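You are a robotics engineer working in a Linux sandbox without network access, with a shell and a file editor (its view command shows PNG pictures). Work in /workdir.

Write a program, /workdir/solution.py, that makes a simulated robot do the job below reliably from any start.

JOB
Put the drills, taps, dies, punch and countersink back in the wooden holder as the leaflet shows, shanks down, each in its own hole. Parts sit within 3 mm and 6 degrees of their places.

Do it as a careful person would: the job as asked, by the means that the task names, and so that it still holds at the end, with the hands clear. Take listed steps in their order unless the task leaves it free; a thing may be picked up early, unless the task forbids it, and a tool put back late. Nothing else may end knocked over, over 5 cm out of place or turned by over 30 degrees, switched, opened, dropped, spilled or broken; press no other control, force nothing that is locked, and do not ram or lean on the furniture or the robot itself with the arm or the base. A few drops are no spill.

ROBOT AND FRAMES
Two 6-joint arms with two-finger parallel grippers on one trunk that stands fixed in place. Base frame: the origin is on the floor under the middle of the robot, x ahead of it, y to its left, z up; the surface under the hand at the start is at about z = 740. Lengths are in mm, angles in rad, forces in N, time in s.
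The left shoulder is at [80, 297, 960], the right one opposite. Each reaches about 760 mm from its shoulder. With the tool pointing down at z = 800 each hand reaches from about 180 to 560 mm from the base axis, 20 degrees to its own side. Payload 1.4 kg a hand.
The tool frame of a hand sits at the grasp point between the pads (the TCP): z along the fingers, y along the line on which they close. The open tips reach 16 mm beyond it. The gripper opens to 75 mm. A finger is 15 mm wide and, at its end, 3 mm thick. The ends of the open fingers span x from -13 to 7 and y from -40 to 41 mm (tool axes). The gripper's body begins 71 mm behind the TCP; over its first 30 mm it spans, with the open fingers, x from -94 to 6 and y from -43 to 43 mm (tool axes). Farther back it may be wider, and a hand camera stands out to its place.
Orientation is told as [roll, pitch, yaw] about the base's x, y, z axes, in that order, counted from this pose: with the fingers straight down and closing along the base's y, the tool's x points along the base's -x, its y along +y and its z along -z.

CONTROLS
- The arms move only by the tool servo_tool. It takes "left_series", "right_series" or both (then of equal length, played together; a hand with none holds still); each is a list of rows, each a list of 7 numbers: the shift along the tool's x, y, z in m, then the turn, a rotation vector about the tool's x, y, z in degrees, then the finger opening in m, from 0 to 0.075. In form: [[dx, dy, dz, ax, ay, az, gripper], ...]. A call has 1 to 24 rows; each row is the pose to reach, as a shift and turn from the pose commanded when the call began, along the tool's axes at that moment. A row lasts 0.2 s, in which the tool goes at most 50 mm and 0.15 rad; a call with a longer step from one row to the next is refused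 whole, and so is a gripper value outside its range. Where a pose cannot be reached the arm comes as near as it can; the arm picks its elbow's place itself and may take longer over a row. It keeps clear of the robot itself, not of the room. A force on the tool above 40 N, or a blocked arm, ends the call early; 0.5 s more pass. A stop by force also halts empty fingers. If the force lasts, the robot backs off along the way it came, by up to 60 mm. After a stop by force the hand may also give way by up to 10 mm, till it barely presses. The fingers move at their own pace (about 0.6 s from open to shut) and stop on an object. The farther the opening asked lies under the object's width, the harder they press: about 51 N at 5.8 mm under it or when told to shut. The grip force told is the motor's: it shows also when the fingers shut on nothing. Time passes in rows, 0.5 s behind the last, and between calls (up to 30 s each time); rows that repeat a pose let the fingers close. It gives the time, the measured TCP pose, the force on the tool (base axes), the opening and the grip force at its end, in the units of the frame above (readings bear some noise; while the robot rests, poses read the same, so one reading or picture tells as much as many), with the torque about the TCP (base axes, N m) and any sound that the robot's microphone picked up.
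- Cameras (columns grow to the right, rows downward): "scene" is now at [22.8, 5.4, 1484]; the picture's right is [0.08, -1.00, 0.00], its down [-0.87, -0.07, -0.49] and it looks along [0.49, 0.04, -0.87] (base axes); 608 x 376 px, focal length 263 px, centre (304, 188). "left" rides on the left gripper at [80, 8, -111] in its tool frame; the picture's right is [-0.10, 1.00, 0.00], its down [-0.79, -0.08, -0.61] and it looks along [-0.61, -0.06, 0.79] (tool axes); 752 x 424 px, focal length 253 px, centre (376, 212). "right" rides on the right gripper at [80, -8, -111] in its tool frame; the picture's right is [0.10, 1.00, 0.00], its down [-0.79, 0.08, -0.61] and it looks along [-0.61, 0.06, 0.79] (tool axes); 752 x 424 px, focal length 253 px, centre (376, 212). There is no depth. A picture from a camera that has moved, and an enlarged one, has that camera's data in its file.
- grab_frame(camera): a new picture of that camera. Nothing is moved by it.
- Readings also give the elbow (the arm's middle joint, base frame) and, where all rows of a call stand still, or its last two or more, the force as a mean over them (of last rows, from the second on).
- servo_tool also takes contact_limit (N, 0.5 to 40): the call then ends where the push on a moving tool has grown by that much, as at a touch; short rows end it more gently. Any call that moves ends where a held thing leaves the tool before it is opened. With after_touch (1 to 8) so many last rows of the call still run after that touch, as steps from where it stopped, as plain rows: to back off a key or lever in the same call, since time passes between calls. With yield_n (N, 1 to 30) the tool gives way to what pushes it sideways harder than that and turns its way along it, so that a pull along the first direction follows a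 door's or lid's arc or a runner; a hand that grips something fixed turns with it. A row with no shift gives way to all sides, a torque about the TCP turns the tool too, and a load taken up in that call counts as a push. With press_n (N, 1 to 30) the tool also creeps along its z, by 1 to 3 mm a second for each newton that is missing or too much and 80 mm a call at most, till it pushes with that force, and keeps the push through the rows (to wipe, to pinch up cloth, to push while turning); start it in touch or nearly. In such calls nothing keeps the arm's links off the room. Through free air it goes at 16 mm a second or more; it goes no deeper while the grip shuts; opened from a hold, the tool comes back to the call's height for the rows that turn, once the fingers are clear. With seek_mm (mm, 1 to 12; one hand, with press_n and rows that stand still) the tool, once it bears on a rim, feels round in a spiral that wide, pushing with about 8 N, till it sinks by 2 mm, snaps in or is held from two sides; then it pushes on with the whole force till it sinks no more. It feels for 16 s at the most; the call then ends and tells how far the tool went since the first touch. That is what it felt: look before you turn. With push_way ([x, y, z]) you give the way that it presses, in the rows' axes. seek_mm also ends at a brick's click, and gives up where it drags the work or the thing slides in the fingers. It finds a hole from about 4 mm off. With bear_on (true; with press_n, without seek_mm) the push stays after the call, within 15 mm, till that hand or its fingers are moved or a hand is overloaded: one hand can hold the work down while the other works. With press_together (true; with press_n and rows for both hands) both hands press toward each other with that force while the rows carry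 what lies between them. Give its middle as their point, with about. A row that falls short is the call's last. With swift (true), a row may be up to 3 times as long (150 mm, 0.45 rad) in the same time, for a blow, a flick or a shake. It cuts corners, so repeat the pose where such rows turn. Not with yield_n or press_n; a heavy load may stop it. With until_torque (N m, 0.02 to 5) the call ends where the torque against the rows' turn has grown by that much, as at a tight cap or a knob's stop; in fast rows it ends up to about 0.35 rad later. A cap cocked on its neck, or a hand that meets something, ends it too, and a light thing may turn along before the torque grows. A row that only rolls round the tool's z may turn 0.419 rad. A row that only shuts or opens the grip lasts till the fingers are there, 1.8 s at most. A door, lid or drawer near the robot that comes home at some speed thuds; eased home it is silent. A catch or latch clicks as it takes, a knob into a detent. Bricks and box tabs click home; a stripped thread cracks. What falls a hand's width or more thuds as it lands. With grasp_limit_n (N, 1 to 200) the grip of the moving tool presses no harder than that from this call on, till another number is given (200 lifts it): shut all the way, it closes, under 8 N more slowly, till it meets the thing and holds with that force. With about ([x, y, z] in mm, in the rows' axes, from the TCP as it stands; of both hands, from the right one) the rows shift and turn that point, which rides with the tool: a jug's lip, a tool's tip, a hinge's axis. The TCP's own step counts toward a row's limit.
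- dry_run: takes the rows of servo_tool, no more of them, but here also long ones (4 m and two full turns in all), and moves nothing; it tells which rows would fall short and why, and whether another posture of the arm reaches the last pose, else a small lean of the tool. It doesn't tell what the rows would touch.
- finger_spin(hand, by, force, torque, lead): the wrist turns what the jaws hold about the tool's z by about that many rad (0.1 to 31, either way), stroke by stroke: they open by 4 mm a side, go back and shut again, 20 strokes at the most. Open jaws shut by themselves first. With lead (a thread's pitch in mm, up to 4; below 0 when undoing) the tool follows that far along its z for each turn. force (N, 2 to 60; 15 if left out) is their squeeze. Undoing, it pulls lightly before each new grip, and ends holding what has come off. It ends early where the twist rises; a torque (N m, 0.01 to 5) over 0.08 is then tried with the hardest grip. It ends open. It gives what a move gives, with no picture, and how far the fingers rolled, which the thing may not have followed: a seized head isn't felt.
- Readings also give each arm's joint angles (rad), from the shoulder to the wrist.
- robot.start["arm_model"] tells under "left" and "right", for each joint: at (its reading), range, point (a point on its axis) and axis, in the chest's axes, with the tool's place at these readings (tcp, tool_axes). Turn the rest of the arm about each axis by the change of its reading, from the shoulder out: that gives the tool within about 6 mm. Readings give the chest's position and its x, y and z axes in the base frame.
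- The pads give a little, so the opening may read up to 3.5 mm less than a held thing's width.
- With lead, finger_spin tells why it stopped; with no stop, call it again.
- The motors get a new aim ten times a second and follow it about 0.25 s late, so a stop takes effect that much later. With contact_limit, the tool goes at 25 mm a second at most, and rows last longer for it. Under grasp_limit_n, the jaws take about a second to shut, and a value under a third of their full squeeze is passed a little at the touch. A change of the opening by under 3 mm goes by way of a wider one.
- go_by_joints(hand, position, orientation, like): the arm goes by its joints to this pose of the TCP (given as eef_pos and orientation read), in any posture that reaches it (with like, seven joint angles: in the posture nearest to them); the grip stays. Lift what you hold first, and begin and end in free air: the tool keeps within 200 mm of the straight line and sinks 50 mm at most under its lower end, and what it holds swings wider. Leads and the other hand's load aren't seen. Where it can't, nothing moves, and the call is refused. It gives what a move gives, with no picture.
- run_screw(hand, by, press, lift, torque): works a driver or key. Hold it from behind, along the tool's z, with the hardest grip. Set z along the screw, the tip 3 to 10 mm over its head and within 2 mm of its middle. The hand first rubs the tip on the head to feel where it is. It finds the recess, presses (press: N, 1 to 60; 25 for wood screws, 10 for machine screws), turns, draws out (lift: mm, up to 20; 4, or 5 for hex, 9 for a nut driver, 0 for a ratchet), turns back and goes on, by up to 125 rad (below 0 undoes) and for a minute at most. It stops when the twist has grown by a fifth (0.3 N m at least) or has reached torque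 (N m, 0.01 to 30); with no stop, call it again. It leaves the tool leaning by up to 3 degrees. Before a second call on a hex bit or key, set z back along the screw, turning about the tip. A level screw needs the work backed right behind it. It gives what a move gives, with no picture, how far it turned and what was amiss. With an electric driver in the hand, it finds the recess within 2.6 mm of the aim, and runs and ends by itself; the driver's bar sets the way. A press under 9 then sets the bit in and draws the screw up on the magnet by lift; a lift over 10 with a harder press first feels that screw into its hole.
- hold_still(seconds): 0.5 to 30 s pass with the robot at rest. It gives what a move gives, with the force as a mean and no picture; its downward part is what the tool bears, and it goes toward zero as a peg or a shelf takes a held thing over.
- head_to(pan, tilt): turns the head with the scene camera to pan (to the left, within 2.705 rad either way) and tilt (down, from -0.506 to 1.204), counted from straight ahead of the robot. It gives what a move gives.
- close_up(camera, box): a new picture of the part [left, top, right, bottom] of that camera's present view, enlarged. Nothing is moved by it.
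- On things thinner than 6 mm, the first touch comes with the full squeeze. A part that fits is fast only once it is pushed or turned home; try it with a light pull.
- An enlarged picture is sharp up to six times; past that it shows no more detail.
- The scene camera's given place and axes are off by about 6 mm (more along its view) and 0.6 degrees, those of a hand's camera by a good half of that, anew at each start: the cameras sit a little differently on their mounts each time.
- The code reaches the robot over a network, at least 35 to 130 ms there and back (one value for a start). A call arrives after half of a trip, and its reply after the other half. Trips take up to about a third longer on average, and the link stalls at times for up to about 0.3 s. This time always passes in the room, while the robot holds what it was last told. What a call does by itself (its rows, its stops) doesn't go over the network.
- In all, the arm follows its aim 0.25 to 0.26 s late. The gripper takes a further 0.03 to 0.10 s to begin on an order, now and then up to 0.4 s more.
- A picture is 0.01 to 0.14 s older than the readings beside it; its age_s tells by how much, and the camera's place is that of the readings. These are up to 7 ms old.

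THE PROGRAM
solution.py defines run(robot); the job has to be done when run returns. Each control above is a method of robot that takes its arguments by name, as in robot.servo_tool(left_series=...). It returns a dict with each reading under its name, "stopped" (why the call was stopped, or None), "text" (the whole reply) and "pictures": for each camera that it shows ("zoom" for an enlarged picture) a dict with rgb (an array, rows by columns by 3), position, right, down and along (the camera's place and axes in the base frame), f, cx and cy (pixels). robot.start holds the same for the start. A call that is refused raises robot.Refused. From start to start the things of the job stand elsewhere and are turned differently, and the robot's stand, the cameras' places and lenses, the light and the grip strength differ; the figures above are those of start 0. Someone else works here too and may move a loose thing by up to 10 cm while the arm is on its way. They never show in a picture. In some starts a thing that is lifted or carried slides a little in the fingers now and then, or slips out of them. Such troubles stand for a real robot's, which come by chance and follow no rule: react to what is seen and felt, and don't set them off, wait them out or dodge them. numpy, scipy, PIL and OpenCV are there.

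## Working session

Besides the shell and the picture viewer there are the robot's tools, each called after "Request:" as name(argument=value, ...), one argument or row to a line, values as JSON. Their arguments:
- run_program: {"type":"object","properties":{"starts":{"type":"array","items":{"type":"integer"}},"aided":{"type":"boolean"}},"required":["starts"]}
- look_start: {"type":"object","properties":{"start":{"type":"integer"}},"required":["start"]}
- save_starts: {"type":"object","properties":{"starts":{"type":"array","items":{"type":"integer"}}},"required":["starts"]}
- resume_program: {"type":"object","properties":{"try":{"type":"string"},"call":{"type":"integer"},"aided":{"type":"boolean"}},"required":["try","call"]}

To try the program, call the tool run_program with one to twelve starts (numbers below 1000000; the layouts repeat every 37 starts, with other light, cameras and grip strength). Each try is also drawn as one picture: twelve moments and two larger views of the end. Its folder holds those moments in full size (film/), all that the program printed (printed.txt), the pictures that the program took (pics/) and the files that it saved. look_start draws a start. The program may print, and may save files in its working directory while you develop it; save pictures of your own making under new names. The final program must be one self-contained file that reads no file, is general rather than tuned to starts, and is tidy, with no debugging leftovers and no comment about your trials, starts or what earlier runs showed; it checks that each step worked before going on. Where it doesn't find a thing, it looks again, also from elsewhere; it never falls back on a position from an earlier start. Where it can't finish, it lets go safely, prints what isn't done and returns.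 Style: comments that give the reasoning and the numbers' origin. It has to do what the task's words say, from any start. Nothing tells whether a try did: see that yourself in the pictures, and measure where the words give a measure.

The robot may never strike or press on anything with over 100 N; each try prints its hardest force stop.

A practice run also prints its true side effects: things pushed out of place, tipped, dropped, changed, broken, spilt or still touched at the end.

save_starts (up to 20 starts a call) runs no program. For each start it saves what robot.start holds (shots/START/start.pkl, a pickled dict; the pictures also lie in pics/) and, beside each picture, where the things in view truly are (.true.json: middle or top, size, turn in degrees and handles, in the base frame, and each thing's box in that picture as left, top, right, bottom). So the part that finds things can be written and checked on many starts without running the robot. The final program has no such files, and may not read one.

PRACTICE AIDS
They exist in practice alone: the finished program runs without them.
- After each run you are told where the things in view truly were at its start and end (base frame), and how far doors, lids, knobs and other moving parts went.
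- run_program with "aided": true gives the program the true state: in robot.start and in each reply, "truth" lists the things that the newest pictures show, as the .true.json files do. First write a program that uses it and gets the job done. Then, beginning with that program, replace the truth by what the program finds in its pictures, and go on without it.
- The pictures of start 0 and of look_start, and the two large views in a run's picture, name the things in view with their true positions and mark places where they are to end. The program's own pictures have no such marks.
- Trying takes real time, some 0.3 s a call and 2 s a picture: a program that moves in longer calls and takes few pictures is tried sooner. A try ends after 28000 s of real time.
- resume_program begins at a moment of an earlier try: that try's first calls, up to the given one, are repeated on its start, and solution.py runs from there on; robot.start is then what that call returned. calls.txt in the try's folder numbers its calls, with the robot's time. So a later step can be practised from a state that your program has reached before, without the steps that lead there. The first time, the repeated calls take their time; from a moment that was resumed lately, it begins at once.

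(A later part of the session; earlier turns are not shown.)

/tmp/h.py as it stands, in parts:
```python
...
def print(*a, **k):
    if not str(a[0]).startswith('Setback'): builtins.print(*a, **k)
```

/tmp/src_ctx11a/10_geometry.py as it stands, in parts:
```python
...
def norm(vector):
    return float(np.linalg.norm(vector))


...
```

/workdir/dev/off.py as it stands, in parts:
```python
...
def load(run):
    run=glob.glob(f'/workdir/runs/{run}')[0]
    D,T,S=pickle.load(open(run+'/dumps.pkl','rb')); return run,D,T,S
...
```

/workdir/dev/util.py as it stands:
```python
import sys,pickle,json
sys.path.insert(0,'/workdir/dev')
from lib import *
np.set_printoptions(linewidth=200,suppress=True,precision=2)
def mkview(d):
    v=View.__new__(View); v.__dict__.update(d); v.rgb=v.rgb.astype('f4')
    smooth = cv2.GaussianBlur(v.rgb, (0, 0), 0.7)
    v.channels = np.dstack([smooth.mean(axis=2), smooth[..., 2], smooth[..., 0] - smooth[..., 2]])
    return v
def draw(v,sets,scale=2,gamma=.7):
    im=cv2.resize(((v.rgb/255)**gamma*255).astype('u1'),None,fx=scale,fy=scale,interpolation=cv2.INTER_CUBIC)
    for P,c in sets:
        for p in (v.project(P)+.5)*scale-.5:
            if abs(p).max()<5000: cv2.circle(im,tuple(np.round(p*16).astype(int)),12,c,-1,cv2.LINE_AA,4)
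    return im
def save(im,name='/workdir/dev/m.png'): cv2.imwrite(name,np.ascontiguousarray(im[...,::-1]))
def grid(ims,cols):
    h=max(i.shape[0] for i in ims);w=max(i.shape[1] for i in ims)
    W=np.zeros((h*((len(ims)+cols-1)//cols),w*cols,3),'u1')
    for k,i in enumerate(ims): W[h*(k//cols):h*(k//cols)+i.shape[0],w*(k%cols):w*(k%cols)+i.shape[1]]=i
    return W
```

View /workdir/runs/042_start2145/film.png

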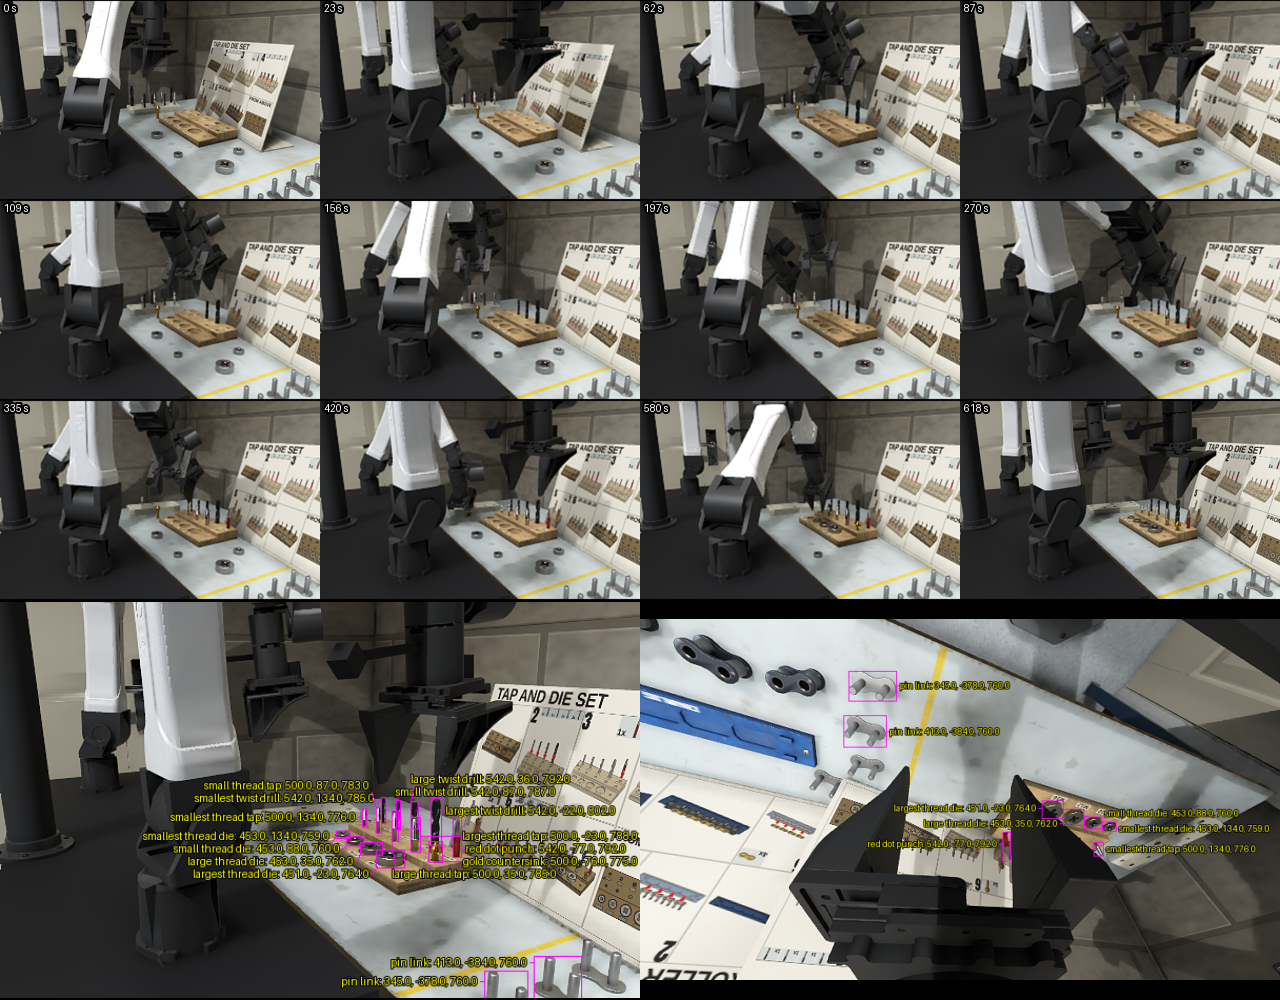

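```bash
cd /workdir/runs/042_start2145; ls film; python3 -c "
from PIL import Image
import glob
fs=sorted(glob.glob('film/*'))
ims=[Image.open(f) for f in fs]
print([i.size for i in ims][:3], len(ims))
W,H=ims[0].size
c=[i.crop((int(W*.62),int(H*.62),W,H)) for i in ims[:12]]
w,h=c[0].size
m=Image.new('RGB',(w*4,h*3))
for k,i in enumerate(c): m.paste(i,((k%4)*w,(k//4)*h))
m.save('/tmp/m.png'); print(m.size)
"; awk '$2=="right"' moves.txt | sed 's/\[ */[/g' | awk '{print $1,$6,$7,$8}' | tr -d '[]' | sort -k3 -n | head -8
```

```text
00_0s.png
01_23s.png
02_62s.png
03_87s.png
04_109s.png
05_156s.png
06_197s.png
07_270s.png
08_335s.png
09_420s.png
10_580s.png
11_618s.png
[(640, 400), (640, 400), (640, 400)] 12
(976, 456)
#604 305. -266. 965.
#738 305. -266. 964.
#371 310. -265. 967.
#463 309. -264. 968.
#438 307. -263. 964.
#84 306. -263. 963.
#188 313. -262. 964.
#227 308. -262. 964.
```

View /tmp/m.png

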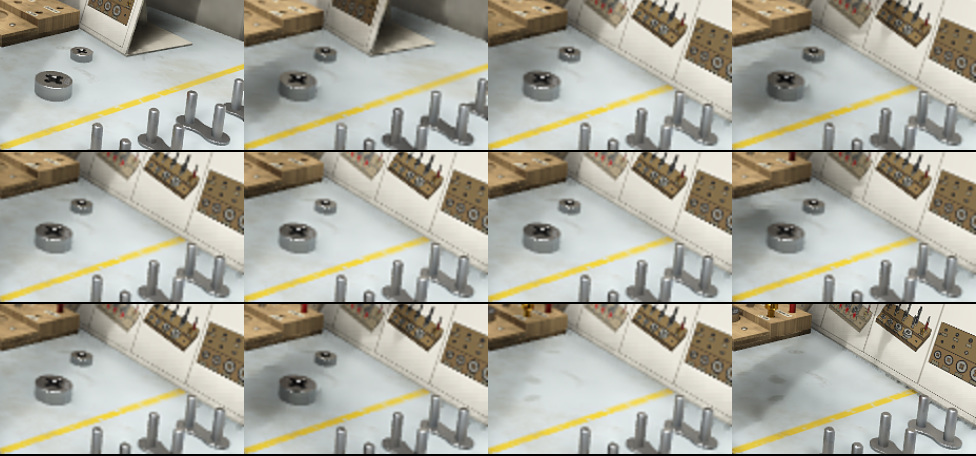

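```bash
cd /workdir/runs/042_start2145; python3 -c "
from PIL import Image
import glob
fs=sorted(glob.glob('film/*'))
m=Image.new('RGB',(1280,800))
for k,f in enumerate([fs[0],fs[1],fs[2],fs[3]]): m.paste(Image.open(f),((k%2)*640,(k//2)*400))
m.save('/tmp/m.png')
"; awk '{n=substr($1,2)+0; if(n<=70) print}' moves.txt | cut -c1-110; awk '{n=substr($1,2)+0; if(n>=24 && n<=70) print}' trace.txt | grep -v -E "gold|refine|die [0-9]" | cut -c1-140 | head -50
```

```text
#1 left rows 2 pos [291. 230. 971.] ori [-0.   -0.08  0.  ] F [-2.  0.  1.] gap 60.0 elbow [  71.  297. 1224.]
#3 right rows 8 pos [ 290. -230.  972.] ori [-0.   -0.09  0.  ] F [2. 2. 1.] gap 60.0 elbow [  69. -297. 1224.
#24 left rows 8 pos [373. 337. 898.] ori [-0.07 -0.58  0.3 ] F [ 4. -0.  0.] gap 28.9 elbow [  47.  298. 1222.
#27 left rows 1 pos [377. 343. 892.] ori [-0.07 -0.59  0.31] F [2. 0. 3.] gap 28.9 elbow [  53.  299. 1223.] q
#28 left rows 4 pos [376. 342. 851.] ori [-0.07 -0.59  0.3 ] F [-0. -0.  2.] gap 28.9 elbow [  77.  302. 1224.
#30 left rows 4 pos [376. 343. 850.] ori [-0.07 -0.59  0.3 ] F [ 0. -0.  2.] gap 12.9 elbow [  78.  302. 1224.
#31 left rows 4 pos [372. 342. 877.] ori [-0.07 -0.58  0.3 ] F [ 0. -1. -5.] gap 12.9 elbow [  59.  300. 1223.
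#32 left rows 1 pos [371. 343. 902.] ori [-0.07 -0.58  0.3 ] F [ 1. -1. -4.] gap 12.9 elbow [  44.  298. 1222.
#33 left rows 16 pos [535. -25. 894.] ori [-0.06 -0.57 -0.46] F [-11.   8.  -4.] gap 12.9 elbow [ 250.  172. 1
#35 right rows 12 pos [ 386. -109.  919.] ori [-0.04 -0.84  0.54] F [1. 0. 2.] gap 60.0 elbow [  62. -299. 122
#39 left rows 4 pos [536. -28. 879.] ori [-0.07 -0.59 -0.44] F [ 3. -3.  0.] gap 12.9 elbow [ 249.  171. 1121.
#42 left rows 1 pos [537. -27. 887.] ori [-0.08 -0.59 -0.44] F [11. -9. -1.] gap 12.9 elbow [ 248.  173. 1123.
#43 left rows 2 pos [540. -26. 907.] ori [-0.08 -0.62 -0.44] F [ 2. -2. -1.] gap 17.9 elbow [ 245.  176. 1129.
#44 left rows 2 pos [540. -26. 906.] ori [-0.08 -0.62 -0.45] F [ 0. -0. -1.] gap 0.0 elbow [ 245.  176. 1129.]
#45 left rows 3 pos [540. -26. 906.] ori [-0.08 -0.62 -0.45] F [-1. -1. -2.] gap 0.0 elbow [ 245.  176. 1129.]
#46 left rows 4 pos [491.  22. 936.] ori [-0.04 -0.54 -0.72] F [ 9. -7.  2.] gap 69.9 elbow [ 212.  208. 1171.
#47 right rows 4 pos [392. -96. 909.] ori [ 0.   -0.84  0.53] F [-6. -3. -0.] gap 69.9 elbow [  76. -290. 1224
#52 left rows 12 pos [550. 312. 885.] ori [-0.08 -0.59  0.18] F [ 2. -0.  0.] gap 25.5 elbow [ 211.  305. 1189
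#55 left rows 1 pos [551. 315. 873.] ori [-0.07 -0.6   0.17] F [-1. -1.  2.] gap 25.5 elbow [ 216.  306. 1186.
#56 left rows 4 pos [549. 316. 833.] ori [-0.07 -0.59  0.17] F [ 1. -0.  3.] gap 25.5 elbow [ 230.  307. 1177.
#58 left rows 4 pos [549. 316. 832.] ori [-0.07 -0.59  0.17] F [-0. -0.  2.] gap 8.7 elbow [ 230.  307. 1177.]
#59 left rows 4 pos [548. 316. 861.] ori [-0.07 -0.58  0.17] F [-0. -0. -3.] gap 8.7 elbow [ 219.  307. 1184.]
#60 left rows 1 pos [547. 315. 886.] ori [-0.07 -0.59  0.17] F [ 3.  0. -3.] gap 8.7 elbow [ 210.  306. 1189.]
#61 left rows 13 pos [542.  40. 888.] ori [-0.07 -0.59 -0.33] F [10. -5.  0.] gap 8.7 elbow [ 238.  205. 1152.
#65 left rows 2 pos [536.  32. 882.] ori [-0.08 -0.59 -0.37] F [ 9. -4.  0.] gap 13.7 elbow [ 235.  204. 1153.
#66 left rows 2 pos [536.  32. 881.] ori [-0.08 -0.59 -0.38] F [ 5. -3.  0.] gap 8.4 elbow [ 235.  204. 1153.]
#67 left rows 3 pos [536.  32. 881.] ori [-0.08 -0.59 -0.38] F [ 5. -3. -1.] gap 8.4 elbow [ 235.  204. 1153.]
#68 left rows 4 pos [534.  27. 886.] ori [-0.08 -0.58 -0.36] F [-6.  3. -1.] gap 8.4 elbow [ 235.  201. 1152.]
#25 orient left False [429 152] [0.9 0.97] [-0.97 -4.79 -1.35 -0 0.01 0] [0.05 0.68]
#26 orient left False [34 154] [0.91 0.95] [-0.22 -0.1 0.49 0 0 0] [0.17 0.19]
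#29 orient left False [133] [0.95] [0.06 0.96 0.36 0 0 0] [-0.02 -0.03]
#29 pick miss [0.23 -0.82 1.32]
#30 gap 14 mm drill 12.9
#34 orient left False [220] [0.99] [0.2 1.06 -4.93 0.01 0 -0] [0 -0]
#36 orient right False [699 198] [0.89 0.91] [7.38 -4.44 0.13 -0.02 -0 -0.01] [0.44 -0.33]
#37 orient right False [427] [0.89] [0.25 0.44 0.36 -0 0 -0] [-0 0]
#38 orient left False [215] [0.97] [-0 -0.12 0.26 -0 -0 -0] [-0 0]
#38 load [0.94 0.93] [-0.44 0.36 1.37] [0.24 0.21]
#40 orient right False [422] [0.9] [-0.01 0.15 0.04 -0 0 -0] [-0 -0]
#41 orient left False [214] [0.99] [0.05 -0.41 -0.07 -0 -0 -0] [-0 -0]
#41 load [0.88 0.94] [0.35 -0.22 -0] [0.01 0.05]
#41 hover miss [-0.34 1.44 0.68]
#44 PROVOKED 14 mm drill
#44 SETBACK the left arm was stopped: left the tool (provoked)
#45 LOST 14 mm drill [48.97 -154.84 59.83] 0
#48 orient left False [385] [0.9] [-0.24 -1.26 -0.48 0 -0 -0] [-0 0]
#49 orient right False [701 202] [0.88 0.93] [-0.39 -0.09 -0.25 -0 -0 0] [0.29 -0.46]
#50 orient left False [203] [0.93] [-0.21 -0.25 -0.01 0 -0 0] [0 0]
#51 orient right False [398] [0.88] [0.16 0.04 0.08 -0 0 -0] [-0 0]
#51 settle 14 mm drill [-0.13 0.18 -1.68] 0.23
#51 grip 10.2 mm drill [left 30 25.2]
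#53 orient left False [100 51] [0.98 0.96] [0.02 -1.84 0.78 -0 -0 0] [-0.01 0.03]
#54 orient left False [51] [0.94] [-0.14 -0.02 0.29 0 0 0] [0.02 0.25]
#57 orient left False [45] [0.93] [0.28 -0.27 1.27 -0 -0 0] [-0.01 0.02]
#57 pick miss [0.77 -0.59 1.35]
#58 gap 10.2 mm drill 8.7
#62 orient left False [307] [0.98] [3.56 2.73 -1.24 0 -0 0.01] [-0 0]
#63 orient right False [315 44] [0.88 0.66] [-0.05 0.05 0.02 -0 -0 0] [-0.45 -0.34]
#64 orient left False [190] [1] [-0.96 0.65 -1.62 0 0 -0] [0 -0]
#64 load [0.97 0.91] [-0.5 0.31 1.55] [0.12 -0.11]
#66 PROVOKED 10.2 mm drill
#66 SETBACK the left arm was stopped: left the tool (provoked)
#69 orient left False [312] [0.96] [-0.08 -0.96 1.49 -0 -0 -0] [-0 -0]
#70 orient right False [351 44] [0.89 0.73] [-0.08 0.07 -0.01 -0 -0 0] [-0.38 -0.4]
```

View /tmp/m.png

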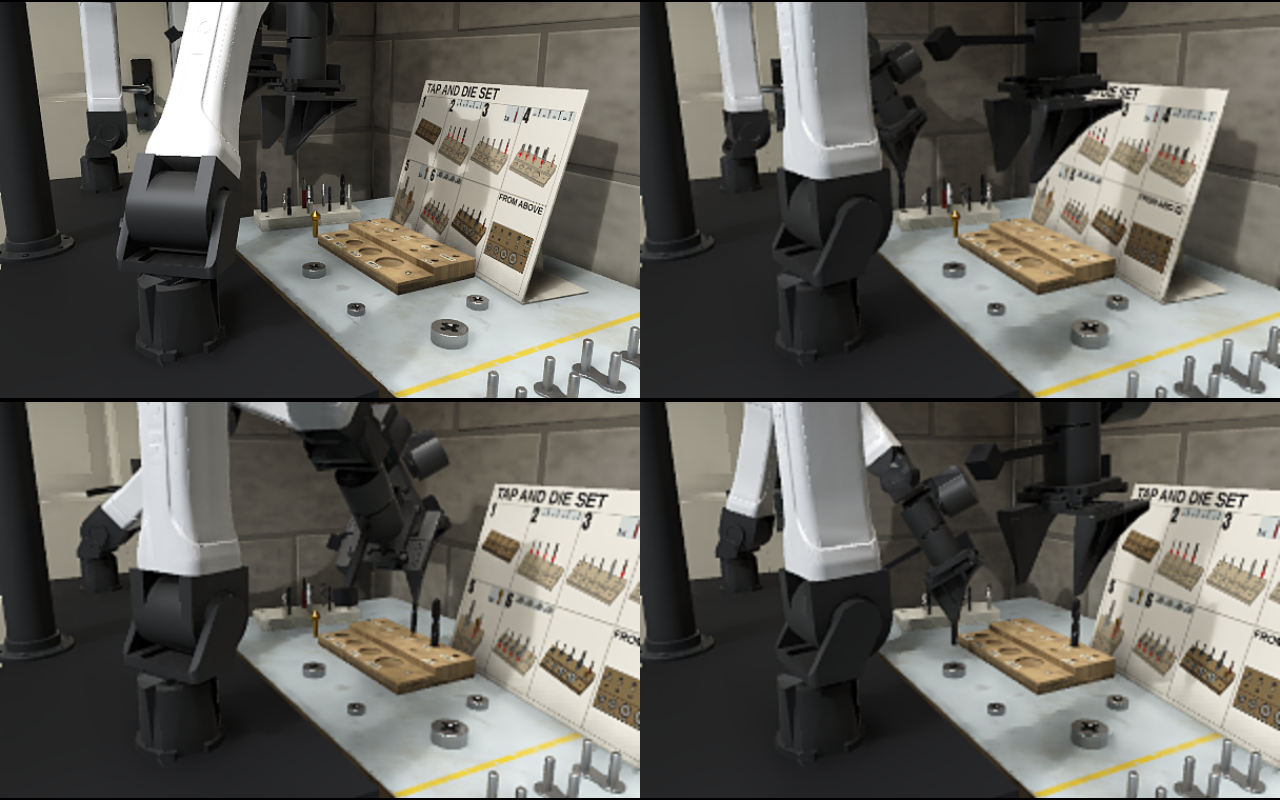

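```bash
cd /workdir/dev; cat off.py | head -40; python3 - <<'E'
from off import *
run,D,T,S=load('042_start2145*')
import itertools
names=set()
for n in sorted(T):
    for t in T[n]:
        names.add(t.get('name'))
print(names)
E
ls /workdir/runs/042_start2145/pics | head -50 | tr '\n' ' '
```

```text
# offline helpers: rebuild a Bench from a dump
from util import *
from ov import getview
import glob
class FakeRobot:
    def __init__(s,start): s.start=start
def load(run):
    run=glob.glob(f'/workdir/runs/{run}')[0]
    D,T,S=pickle.load(open(run+'/dumps.pkl','rb')); return run,D,T,S
_st={}
def bench_of(run,snap):
    s=run+'/start.pkl' if glob.glob(run+'/start.pkl') else f"/workdir/shots/{int(run.split('start')[-1])%37}/start.pkl"
    if s not in _st: _st[s]=Bench(FakeRobot(pickle.load(open(s,'rb'))))
    B=_st[s]; names={getattr(t,'name',type(t).__name__):t for t in (B.holder,B.rack,B.leaflet,*B.parts)}
    for n,(pose,place,spread) in snap['things'].items():
        t=names[n]; t.pose=None if pose is None else pose.copy(); t.spread=spread
        if isinstance(t,Part): t.place=place
    for a,d in zip(B.arms,snap['arms']):
        for k,v in d.items(): setattr(a,k,v.copy() if hasattr(v,'copy') else v)
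        a.load=names.get(d['load'])
    B.names=names; B.rack.put(B.rack.pose)
    J=Job.__new__(Job); J.bench=B; J.planner=Planner(B); B.things()
    return B,J
TN=dict(zip(['6.8 mm drill','8.5 mm drill','10.2 mm drill','14 mm drill','M8 tap','M10 tap','M12 tap','M16 tap','M8 die','M10 die','M12 die','M16 die','punch','countersink'],
  [f'{a} {b}' for b in ('twist drill','thread tap','thread die') for a in ('smallest','small','large','largest')]+['red dot punch','gold countersink']))
def true_of(T,n,name):
    return next((t for t in T.get(n,[]) if t['name']==TN[name]),None)
{'door lever', 'white wash rack', 'pin link', 'gold countersink', 'small thread tap', 'large thread tap', 'small twist drill', 'smallest twist drill', 'largest thread tap', 'smallest thread die', 'small thread die', 'large thread die', 'leaflet', 'largest thread die', 'red dot punch', 'smallest thread tap', 'large twist drill', 'largest twist drill'}
000_left.json 000_left.png 000_right.json 000_right.png 000_scene.json 000_scene.png 002_zoom.json 002_zoom.png 004_zoom.json 004_zoom.png 005_left.json 005_left.png 006_right.json 006_right.png 007_scene.json 007_scene.png 008_zoom.json 008_zoom.png 010_zoom.json 010_zoom.png 011_zoom.json 011_zoom.png 012_zoom.json 012_zoom.png 013_zoom.json 013_zoom.png 014_zoom.json 014_zoom.png 015_zoom.json 015_zoom.png 016_zoom.json 016_zoom.png 017_zoom.json 017_zoom.png 018_zoom.json 018_zoom.png 019_zoom.json 019_zoom.png 020_zoom.json 020_zoom.png 021_zoom.json 021_zoom.png 022_zoom.json 022_zoom.png 023_zoom.json 023_zoom.png 024_zoom.json 024_zoom.png 027_left.json 027_left.png 
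```

```bash
cd /workdir/dev; python3 - <<'E'
from off import *
run,D,T,S=load('042_start2145*')
last=None
for n in sorted(T):
    for t in T[n]:
        if t['name']=='leaflet':
            c=np.array(t.get('centre') if 'centre' in t else t.get('top'))
            if last is None or norm(c-last)>1: print(n,{k:v for k,v in t.items() if k in('centre','top','yaw','size','tilt')}); last=c
print(S['things']['Leaflet'][0][:3,3], S['things']['Holder'][0][:3,3])
E
cat src/50_bench.py
```

```text
34 {'centre': [635.0, -8.0, 887.0], 'size': [420.0, 121.0, 295.0], 'yaw': -98.0, 'tilt': 0}
62 {'centre': [601.0, -215.0, 891.0], 'size': [420.0, 121.0, 295.0], 'yaw': -98.0, 'tilt': 2}
63 {'centre': [614.0, -216.0, 889.0], 'size': [420.0, 121.0, 295.0], 'yaw': -99.0, 'tilt': 0}
64 {'centre': [615.0, -217.0, 889.0], 'size': [420.0, 121.0, 295.0], 'yaw': -99.0, 'tilt': 0}
[676.18  99.97 740.  ] [517.18 171.97 740.  ]
# ---------------------------------------------------------------------------------------
# The bench: where everything is, kept up to date from pictures
# ---------------------------------------------------------------------------------------

def peaks(poses, scores, count, apart):
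    """The best poses, at least `apart` mm from each other, with their scores."""
    scores, found = scores.copy(), []
    for _ in range(count):
        best = np.argmax(scores)
        found.append((scores[best], poses[best]))
        scores[np.linalg.norm(poses[:, :2, 3] - poses[best, :2, 3], axis=1) < apart] = -np.inf
    return found


def poses_round(pose, half, step, yaws=(0.0,), pivot=(0, 0, 0)):
    """Poses shifted on the level by up to `half` and turned by `yaws` (degrees) about pivot."""
    grid = lattice(steps(half, step), steps(half, step), [0], np.radians(yaws))
    return pose @ flat_frames(grid[:, :3] + pivot, grid[:, 3]) @ frame(None, -np.asarray(pivot))


def aim_camera(view, edges, width, turns, rolls=(0.0,), advances=(0.0,)):
    """Turn the view's camera, and shift it toward the edges (base frame), to where they suit."""
    toward = unit(edges.points.mean(axis=0) - view.eye)
    side = unit(np.cross(toward, view.camera[:3, 1]))
    grid = lattice(turns, turns, rolls, advances)
    moves = np.tile(np.eye(4), (len(grid), 1, 1))
    moves[:, :3, :3] = Rotation.from_rotvec(grid[:, :3] @ [side, np.cross(toward, side), toward]).as_matrix()
    moves[:, :3, 3] = view.eye - moves[:, :3, :3] @ view.eye + grid[:, 3:] * toward
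    view.camera = inverse(moves[np.argmax(scan(view, edges, moves, width))]) @ view.camera


def fit_arm(arm, view, models, poses, spread, first, guess):
    """fit_edges() for an arm's error and a step of the last of the things at these poses."""
    def place(values):
        camera = arm.camera(values[:9])
        return [inverse(pose) @ camera for pose in (*poses[:-1], nudged(poses[-1], values[9:]))]

    return fit_edges([(view, edges) for edges in models], place, np.r_[arm.error, np.zeros(6)],
                     np.linalg.inv(spread), first, guess)


class Bench:
    """The base frame is pinned to the holder, which is screwed down: once it is found, each
    picture of it corrects an arm, and the other things are placed from there."""

    def __init__(self, robot):
        self.robot = robot
        self.arms = [Arm(robot, "left"), Arm(robot, "right")]
        self.parts = make_parts()
        self.holder, self.rack = Holder(self.parts), Rack(self.parts)
        self.leaflet, self.surroundings = Leaflet(), Surroundings()

    def things(self):
        """All whose pose is known."""
        self.surroundings.pose = self.holder.pose
        for arm in self.arms:
            if arm.load:
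                arm.load.pose = arm.pose() @ arm.hold
        everything = (self.surroundings, self.leaflet, self.holder, self.rack, *self.parts)
        return [thing for thing in everything if thing.pose is not None]

    def seat_of(self, part):
        """The mouth of the part's hole."""
        return carry(self.holder.pose, part.seat)

    def home_of(self, part):
        """Where the part's foot belongs."""
        return self.seat_of(part) - part.depth * UP

    def surface(self, points):
        """The height of what is under the points: the bench, the holder, the rack or a die."""
        heights = np.zeros(points.shape[:-1])
        for thing in (self.holder, self.rack)[:1 if self.rack.pose is None else 2]:
            x, y, _ = np.moveaxis(carry(inverse(thing.pose), points), -1, 0)
            for solid in thing.solids:
                (back, right, _), (ahead, left, top) = solid.low, solid.high
                heights[(x > back) & (x < ahead) & (y > right) & (y < left)] = top
        for die in (part for part in self.parts if part.kind == "die"):
            discs = [self.home_of(die)] + ([] if die.pose is None else [carry(die.pose, die.length * UP)])
            for x, y, z in discs:
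                heights[np.hypot(points[..., 0] - x, points[..., 1] - y) < die.radius] = z - BENCH_Z
        return BENCH_Z + heights

    # --- what stands in the way ---

    def in_sight(self, eye, points, but=()):
        """Which points are hidden from the eye by no thing or gripper but those named, nor by
        the trunk."""
        bodies = [(thing.pose, thing.solids, 0.5) for thing in self.things()[1:] if thing not in but]
        bodies.append((np.eye(4), self.arms[0].trunk, 0.0))
        for arm in self.arms:
            if arm not in but:
                own = norm(arm.camera()[:3, 3] - eye) < 30      # a camera's housing is behind it
                bodies.append((arm.pose(), gripper_solids(round(arm.gap))[:11 if own else None], 1.5))
        free = np.ones(len(points), bool)
        for pose, solids, margin in bodies:
            back = inverse(pose)
            for solid in solids:
                free &= ~solid.hides(carry(back, eye), carry(back, points), margin)
        return free

    def visible(self, view, thing, pose=None, marks=False):
        """The thing's edges that the view should show, in the thing's frame."""
        pose = thing.pose if pose is None else pose
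        edges = (thing.marks if marks else thing.edges)(carry(inverse(pose), view.eye))
        edges = edges.only(view.shows(view.project(carry(pose, edges.points))))
        return edges.only(self.in_sight(view.eye, carry(pose, edges.points), [thing]))

    def shown(self, view, thing, pose):
        """The share of the thing's edges that the view should show."""
        whole = thing.edges(carry(inverse(pose), view.eye))
        return self.visible(view, thing, pose).weight.sum() / whole.weight.sum()

    # --- looking ---

    def look(self, arm, at=None, zoom=1):
        """Take a picture with the arm's camera and correct the arm by what it shows."""
        view = arm.picture(at, zoom)
        view.anchors = self.orient(arm, view)
        if not view.anchors and self.orient(arm, view, lost=True):
            view.anchors = self.orient(arm, view)
        return view

    def orient(self, arm, view, lost=False):
        """Fit the arm's error to the holder and the rack; gives those that were recognised.
        If the arm is lost, the search is wide and goes by the holder alone."""
        view.camera, spread = arm.camera(), arm.spread
        rim = self.holder.outline().placed(self.holder.pose)
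        whole = view.shows(view.project(rim.points)).mean() > 0.4
        if lost:
            self.cover_grippers(view)
            spread = spread + FIRST_SPREAD
        if lost and whole:
            aim_camera(view, rim, 9, steps(0.16, 0.02), steps(0.09, 0.03))
        known = [self.holder] if lost or self.rack.pose is None else [self.holder, self.rack]
        # What is within 70 mm of the lens shifts by more pixels than the search below spans.
        seen = [(thing, self.visible(view, thing)) for thing in known]
        seen = [(thing, edges.only(cdist(carry(thing.pose, edges.points), [view.eye])[:, 0] > 70))
                for thing, edges in seen]
        seen = [(thing, edges) for thing, edges in seen if len(edges) >= 30]
        if not seen:
            view.camera = arm.camera()
            return []
        anchors, models = zip(*seen)
        both = Edges([edges.placed(thing.pose).rows for thing, edges in seen]).thinned(160)
        if lost:
            # From near by, the search stays under half of the way from one column to the next.
            turns = steps(0.03, 0.01) if whole else steps(20, 2) / norm(both.points.mean(axis=0) - view.eye)
            aim_camera(view, both, 3.5, turns, steps(0.03, 0.015), steps(30, 10))
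        else:
            aim_camera(view, both, 2.5, steps(0.036, 0.006))
        values, spread, shares = fit_arm(
            arm, view, models, [thing.pose for thing in anchors],
            block_diag(spread, self.rack.spread if self.rack in anchors else doubt(0.01)), 6 if lost else 4,
            [inverse(thing.pose) @ view.camera for thing in anchors])
        trace("orient", arm.side, lost, [len(m) for m in models], shares, offset(arm.pose(), arm.pose(values[:9])), values[9:11])
        # A true fit meets 0.7 of the edges or more; a wide search finds false ones that meet 0.55.
        # The rack may have been moved, so it cannot vouch for a fit that fails on much of the holder.
        refuted = anchors[0] is self.holder and len(models[0]) > 100 and shares[0] < 0.3
        needed = 0.64 if lost else 0.45
        anchors = [thing for thing, share in zip(anchors, shares) if share > needed and not refuted]
        if anchors:
            arm.error, arm.spread = values[:9], spread[:9, :9]
        if self.rack in anchors:
            self.rack.put(nudged(self.rack.pose, values[9:]))
            self.rack.spread = spread[9:, 9:] + doubt(0.3, yaw=0.002)
        view.camera = arm.camera()
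        return anchors

    def cover_grippers(self, view):
        for arm in self.arms:
            own = norm(arm.camera()[:3, 3] - view.eye) < 30
            for corners in gripper_blocks(arm.gap)[:11 if own else None]:
                view.cover(carry(arm.pose(), corners.reshape(-1, 3)))

    def measure(self, views, thing, pose, spread, first=4, above=-1.0, slack=0.0):
        """Fit a thing, thought to be at pose, to views whose cameras are known (to `slack` mm),
        leaving out what is lower on it than `above`. Gives its new pose and covariance, the share of
        its visible edges that were met in each view of it, and the share that is visible at best."""
        sightings = [(view, self.visible(view, thing, pose)) for view in views]
        sightings = [(view, edges.only(edges.points[:, 2] > above)) for view, edges in sightings]
        sightings = [(view, edges) for view, edges in sightings if len(edges) >= 8]
        if not sightings:
            return pose, spread, [0.0], 0.0
        spread = block_diag(spread, *[np.eye(3) * slack ** 2] * (len(sightings) if slack else 0))

        def place(values):
            shifts = values[6:].reshape(-1, 3) if slack else np.zeros((len(sightings), 3))
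            return [inverse(nudged(pose, values[:6])) @ shifted(view.camera, shift)
                    for (view, _), shift in zip(sightings, shifts)]

        prior = np.linalg.inv(spread)
        step, spread, shares = fit_edges(sightings, place, np.zeros(len(prior)), prior, first)
        shown = max(self.shown(view, thing, pose) for view, _ in sightings)
        return nudged(pose, step[:6]), spread[:6, :6], shares, shown

    # --- finding ---

    def holder_candidates(self, view):
        """Likely poses of the holder with their scores: within the arms' reach, its front
        toward the robot."""
        yaws = np.radians(steps(72, 4))
        grid = lattice(np.arange(250, 751, 8), np.arange(-150, 501, 8), [BENCH_Z], yaws)
        poses = flat_frames(grid[:, :3], grid[:, 3])
        middle = ((HOLDER_FRONT + HOLDER_BACK) / 2, (HOLDER_LEFT + HOLDER_RIGHT) / 2, 0)
        found = []
        for _, pose in peaks(poses, scan(view, self.holder.outline(), poses, 9), 5, 25):
            near = poses_round(pose, 24, 3, steps(8, 1), middle)
            edges = self.holder.edges(carry(inverse(pose), view.eye)).thinned(200)
            found += peaks(near, scan(view, edges, near, 3.5), 1, 0)
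        return found

    def find_leaflet(self, view):
        """It stands behind the holder, about square to it. All views so far count; until they
        show it, it is taken to stand as near as it can."""
        grid = lattice(np.arange(55, 160, 4), np.arange(-220, 20, 4), [0], np.radians(steps(10, 1)))
        poses = self.holder.pose @ flat_frames(grid[:, :3], grid[:, 3])
        self.leaflet.votes = self.leaflet.votes + scan(view, self.leaflet.edges(None), poses, 5)
        score, pose = peaks(poses, self.leaflet.votes, 1, 0)[0]
        trace("leaflet", score, carry(inverse(self.holder.pose), pose[:3, 3]))
        nearest = self.holder.pose @ frame(None, (HOLDER_BACK, -100, 0))
        self.leaflet.pose = pose if score > 0.4 else nearest

    def find_rack(self, view):
        """Search the bench to the left of the holder, or round the rack's last place."""
        rack, last = self.rack, self.rack.pose
        if last is None:
            poses = poses_round(self.holder.pose @ frame(None, (-50, 190, 0)), 170, 5, steps(90, 3))
        else:
            poses = poses_round(last, 130, 5, steps(45, 3))
        found = []
        for _, rough in peaks(poses, scan(view, rack.marks(None), poses, 4), 4, 12):
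            near = poses_round(rough, 6, 1.5, steps(3, 1))
            rough = near[np.argmax(scan(view, rack.marks(None), near, 2))]
            # Its outline looks alike from both ends; the parts in it tell them apart.
            for flip in (0, np.pi)[:2 if last is None else 1]:
                rack.put(rough @ flat_frame(0, 0, 0, flip))
                pose, spread, (share,), shown = self.measure([view], rack, rack.pose, doubt(4, yaw=0.03))
                rack.put(pose)
                standing = [self.measure([view], part, part.pose, doubt(0.7), first=2)[2:]
                            for part in rack.parts if part.place == "rack"]
                filled = sum(met[0] * seen for met, seen in standing) / 9       # it holds nine parts
                found.append((share + filled, share, shown, pose, spread))
        trace("rack", *[np.array(f[:3]) for f in found])
        _, share, shown, pose, spread = max(found, key=lambda entry: entry[0] * min(entry[2], 0.4))
        good = share > 0.55 and shown > 0.3
        rack.put(pose if good else last)
        if good:
            rack.spread = spread + doubt(1, yaw=0.005)
        return good

    def free_spots(self, step, margin, but=None):
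        """A grid over our part of the bench, without what lies within `margin` of a thing."""
        ahead = np.arange(BENCH_FRONT + 5, BENCH_BACK, step)
        spots = carry(self.holder.pose, lattice(ahead, np.arange(BENCH_RIGHT, BENCH_LEFT, step), [0]))
        for thing in self.things()[1:]:
            if thing is not but and getattr(thing, "place", "loose") == "loose":
                local = carry(inverse(thing.pose), spots + 2 * UP)
                for solid in thing.solids:
                    free = (local @ solid.normals.T + solid.levels).max(axis=1) > margin
                    local, spots = local[free], spots[free]
        return spots

    def examine(self, arm, view, part, rough, level):
        """Fit a part, which is off from its rough pose by some `level` mm, to a view.
        Gives the share of its edges that were met (zero if it is not this part), its pose, and
        the arm's error and covariance that go with that."""
        sight = unit(rough[:3, 3] - view.eye)
        side = unit(np.cross(sight, view.camera[:3, 1]))
        shifts = lattice(steps(20, 1), steps(20, 1), steps(20, 4)) @ [side, np.cross(sight, side), sight]
        spread = doubt(level, 1)[:3, :3] + arm.doubt_at(rough[:3, 3])
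        costs = np.sum(shifts @ np.linalg.inv(spread) * shifts, axis=1)
        within = costs < 12     # three and a half standard deviations
        poses, costs = flat_frames(shifts[within], 0) @ rough, costs[within]
        marks = self.visible(view, part, rough, marks=True)
        guess = poses[np.argmax(scan(view, marks, poses, 1.5) - 0.012 * costs)]
        shifts = lattice(steps(1.5, 0.5), steps(1.5, 0.5)) @ [side, np.cross(sight, side)]
        poses = flat_frames(shifts, 0) @ guess
        guess = poses[np.argmax(scan(view, marks, poses, 0.6) - 0.02 * np.linalg.norm(shifts, axis=1))]
        edges = self.visible(view, part, guess)
        shown = self.shown(view, part, guess)
        if shown < 0.3:
            return 0.0, rough, arm.error, arm.spread
        freedom = doubt(level, 1, 0.02, 0.04) if tilt(rough) > 0.5 else doubt(level)
        values, spread, shares = fit_arm(arm, view, [edges], [rough], block_diag(arm.spread, freedom), 2,
                                         [inverse(guess) @ view.camera])
        pose = nudged(rough, values[9:])
        seeming = view.camera @ inverse(arm.camera(values[:9])) @ pose
        trace("examine", part.name, carry(inverse(self.holder.pose), pose[:3, 3]), seeming[:3, 3] - pose[:3, 3], np.array([shares[0], shown]))
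        self.seen = seeming  # trace
        share = shares[0] * min(1, 2 * shown) * part.looks_right(view, seeming)
        return share, pose, values[:9], spread[:9, :9]

    def find_standing(self, arm, view):
        """Look for missing dies and the countersink, and check each likely spot enlarged."""
        spots = self.free_spots(3, 4)
        spots = spots[view.shows(view.project(spots)) & (np.linalg.norm(spots - view.eye, axis=1) < 600)]
        poses = flat_frames(spots, bearing(spots - view.eye))       # the eye lies toward their -x
        missing = [part for part in self.parts if not part.racked and part.place is None and len(spots)]
        likely = []
        for part in missing:
            marks = part.marks(np.array([-600.0, 0, 1000]))     # as seen from 30 degrees off the vertical
            likely += peaks(poses, scan(view, marks, poses, 2.5), 5, 15)
        checked = []
        for score, rough in sorted(likely, key=lambda entry: -entry[0]):
            if missing and score > 0.3 and all(norm(rough[:3, 3] - spot) > 14 for spot in checked):
                trace("likely", score, carry(inverse(self.holder.pose), rough[:3, 3]))
                close = arm.picture(rough[:3, 3] + 15 * UP, 6)
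                rough = frame(None, rough[:3, 3])
                fits = [(*self.examine(arm, close, part, rough, 5)[:2], part) for part in missing]
                share, pose, part = max(fits, key=lambda entry: entry[0])
                checked.append((pose if share > 0.6 else rough)[:3, 3])
                if share > 0.6:
                    part.place, part.pose = "loose", pose
                    missing.remove(part)

    def take_stock(self, arm, view):
        """Look in a plain view for all that is missing."""
        self.cover_grippers(view)
        self.find_leaflet(view)
        if self.rack.pose is None:
            pegs = [part for part in self.parts if part.racked and part.place is None]
            for part in pegs:
                part.place = "rack"
            if not self.find_rack(view):
                for part in pegs:
                    part.place = None
        self.find_standing(arm, view)
```

```bash
cd /workdir/dev; grep -n "leaflet" /workdir/runs/042_start2145/trace.txt | head; grep -n "class Leaflet" -A42 src/30_things.py; grep -n "LEAFLET\|BENCH_" src/30_things.py src/10_geometry.py | head -30
```

```text
5:#7 leaflet 0.46 [159 -68 0]
6:#7 leaflet 0.5 [159 -68 0]
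90:#21 leaflet 0.66 [159 -72 0]
158:class Leaflet(Thing):
159-    solids = [Solid([(x, y, z) for y in (-LEAFLET_WIDTH / 2, LEAFLET_WIDTH / 2)
160-                     for x, z in ((0, 0), (LEAFLET_LEAN, LEAFLET_HEIGHT), (LEAFLET_DEPTH, 0))])]
161-    votes = 0.0     # for each pose that it may have, summed over the pictures
162-
163-    def edges(self, eye):
164-        """Its face's rim: brighter than the wall, and warmer than the bench."""
165-        top, half = np.array([LEAFLET_LEAN, 0, LEAFLET_HEIGHT]), np.array([0, LEAFLET_WIDTH / 2, 0])
166-        rows = [line_edge(-half, half, unit(top), (WARM, 1), 12),
167-                line_edge(top - half, top + half, -unit(top), (LIGHT, 1), 12)]
168-        rows += [line_edge(s * half + 0.2 * top, s * half + top, (0, -s, 0), (LIGHT, 1), 6) for s in (-1, 1)]
169-        return Edges(rows)
170-
171-
172-class Holder(Thing):
173-    def __init__(self, parts):
174-        self.parts = parts
175-        width = (HOLDER_RIGHT, HOLDER_LEFT)
176-        self.solids = [Solid(block((HOLDER_STEP, HOLDER_BACK), width, (0, UPPER_TIER))),
177-                       Solid(block((HOLDER_FRONT, HOLDER_STEP), width, (0, LOWER_TIER)))]
178-
179-    def edges(self, eye):
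180-        rows = []
181-        for x, y, z, deep, wide in LABELS:
182-            for s in (-1, 1):
183-                rows += [line_edge((x + s * deep / 2, y - wide / 2, z), (x + s * deep / 2, y + wide / 2, z),
184-                                   (-s, 0, 0), (BLUE, 1)),
185-                         line_edge((x - deep / 2, y + s * wide / 2, z), (x + deep / 2, y + s * wide / 2, z),
186-                                   (0, -s, 0), (BLUE, 1))]
187-        for part in self.parts:
188-            if part.place != "seat":
189-                play, count = (POCKET_PLAY, 24) if part.kind == "die" else (BORE_PLAY, 16)
190-                rows.append(circle_edge(part.seat - CHAMFER * UP, part.shank + play / 2, (LIGHT, -1), count))
191-        rows = [mark[elevation(mark, eye) > EDGE_ON] for mark in rows]
192-        sides = (HOLDER_LEFT, HOLDER_RIGHT)
193-        rows += top_rim(*sides, HOLDER_STEP, HOLDER_BACK, UPPER_TIER, eye, (WARM, 1))
194-        rows += top_rim(*sides, HOLDER_FRONT, HOLDER_STEP, LOWER_TIER, eye, (WARM, 1), "flr")
195-        for front, heights in ((HOLDER_FRONT, (0, LOWER_TIER)), (HOLDER_STEP, (LOWER_TIER, UPPER_TIER))):
196-            rows += uprights(block((front, HOLDER_BACK), sides, heights).reshape(-1, 3), eye)
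197-        return Edges(rows)
198-
199-    @staticmethod
200-    def outline():
src/30_things.py:5:BENCH_Z = 740.0
src/30_things.py:13:BENCH_FRONT, BENCH_BACK, BENCH_LEFT = -233.0, 230.0, 270.0
src/30_things.py:14:BENCH_RIGHT = -485.0                        # beyond it lie the neighbour's things
src/30_things.py:29:LEAFLET_WIDTH, LEAFLET_HEIGHT, LEAFLET_LEAN, LEAFLET_DEPTH = 420.0, 295.0, 79.0, 121.0
src/30_things.py:149:        ((BENCH_BACK, 400), (-900, 600), (0, 800)), ((BENCH_FRONT, 400), (-900, BENCH_RIGHT), (0, 42)),
src/30_things.py:155:        return np.min([x - BENCH_FRONT, BENCH_BACK - x, y - BENCH_RIGHT, BENCH_LEFT - y], axis=0) > margin
src/30_things.py:159:    solids = [Solid([(x, y, z) for y in (-LEAFLET_WIDTH / 2, LEAFLET_WIDTH / 2)
src/30_things.py:160:                     for x, z in ((0, 0), (LEAFLET_LEAN, LEAFLET_HEIGHT), (LEAFLET_DEPTH, 0))])]
src/30_things.py:165:        top, half = np.array([LEAFLET_LEAN, 0, LEAFLET_HEIGHT]), np.array([0, LEAFLET_WIDTH / 2, 0])
```

```bash
cd /workdir/runs; for d in 03[5-9]_* 04*; do if [ -f $d/trace.txt ]; then echo "$d $(grep ' leaflet ' $d/trace.txt | tail -1 | cut -c1-80) n=$(grep -c ' leaflet ' $d/trace.txt)"; fi; done
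```

```text
035_start137 #22 leaflet 1.22 [83 -76 0] n=3
035_start139 #21 leaflet 1.5 [119 -116 0] n=3
035_start141 #22 leaflet 1.24 [115 -104 0] n=3
035_start142 #22 leaflet 1.36 [123 -88 0] n=3
035_start144 #18 leaflet 1.34 [95 -112 0] n=3
035_start145 #33 leaflet 1.14 [99 -72 0] n=5
035_start147 #20 leaflet 0.94 [75 -136 0] n=3
037_start1020 #20 leaflet 1.17 [71 -48 0] n=3
038_start1020  n=0
039_start1020 #17 leaflet 1.14 [71 -48 0] n=3
040_start2000 #27 leaflet 1.65 [111 -144 0] n=4
040_start2001 #19 leaflet 1.18 [119 -140 0] n=3
040_start2003 #20 leaflet 1.22 [107 -100 0] n=3
040_start2007 #16 leaflet 1.42 [111 -172 0] n=3
040_start2010 #35 leaflet 1.64 [99 -40 0] n=5
040_start2013 #40 leaflet 1.51 [127 -112 0] n=5
040_start2019 #17 leaflet 0.7 [63 -48 0] n=3
040_start2025 #21 leaflet 1.15 [123 -180 0] n=3
041_start2100 #21 leaflet 1.3 [119 -116 0] n=3
041_start2101 #58 leaflet 2.88 [111 -124 0] n=10
041_start2102 #19 leaflet 1.16 [111 -104 0] n=3
041_start2105 #18 leaflet 1.37 [95 -112 0] n=3
042_start2111 #29 leaflet 1.62 [111 -144 0] n=4
042_start2114 #22 leaflet 1.38 [107 -96 0] n=3
042_start2123 #24 leaflet 0.88 [79 16 0] n=3
042_start2130 #19 leaflet 0.94 [71 -48 0] n=3
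042_start2136 #21 leaflet 1.33 [123 -176 0] n=3
042_start2145 #21 leaflet 0.66 [159 -72 0] n=3
```

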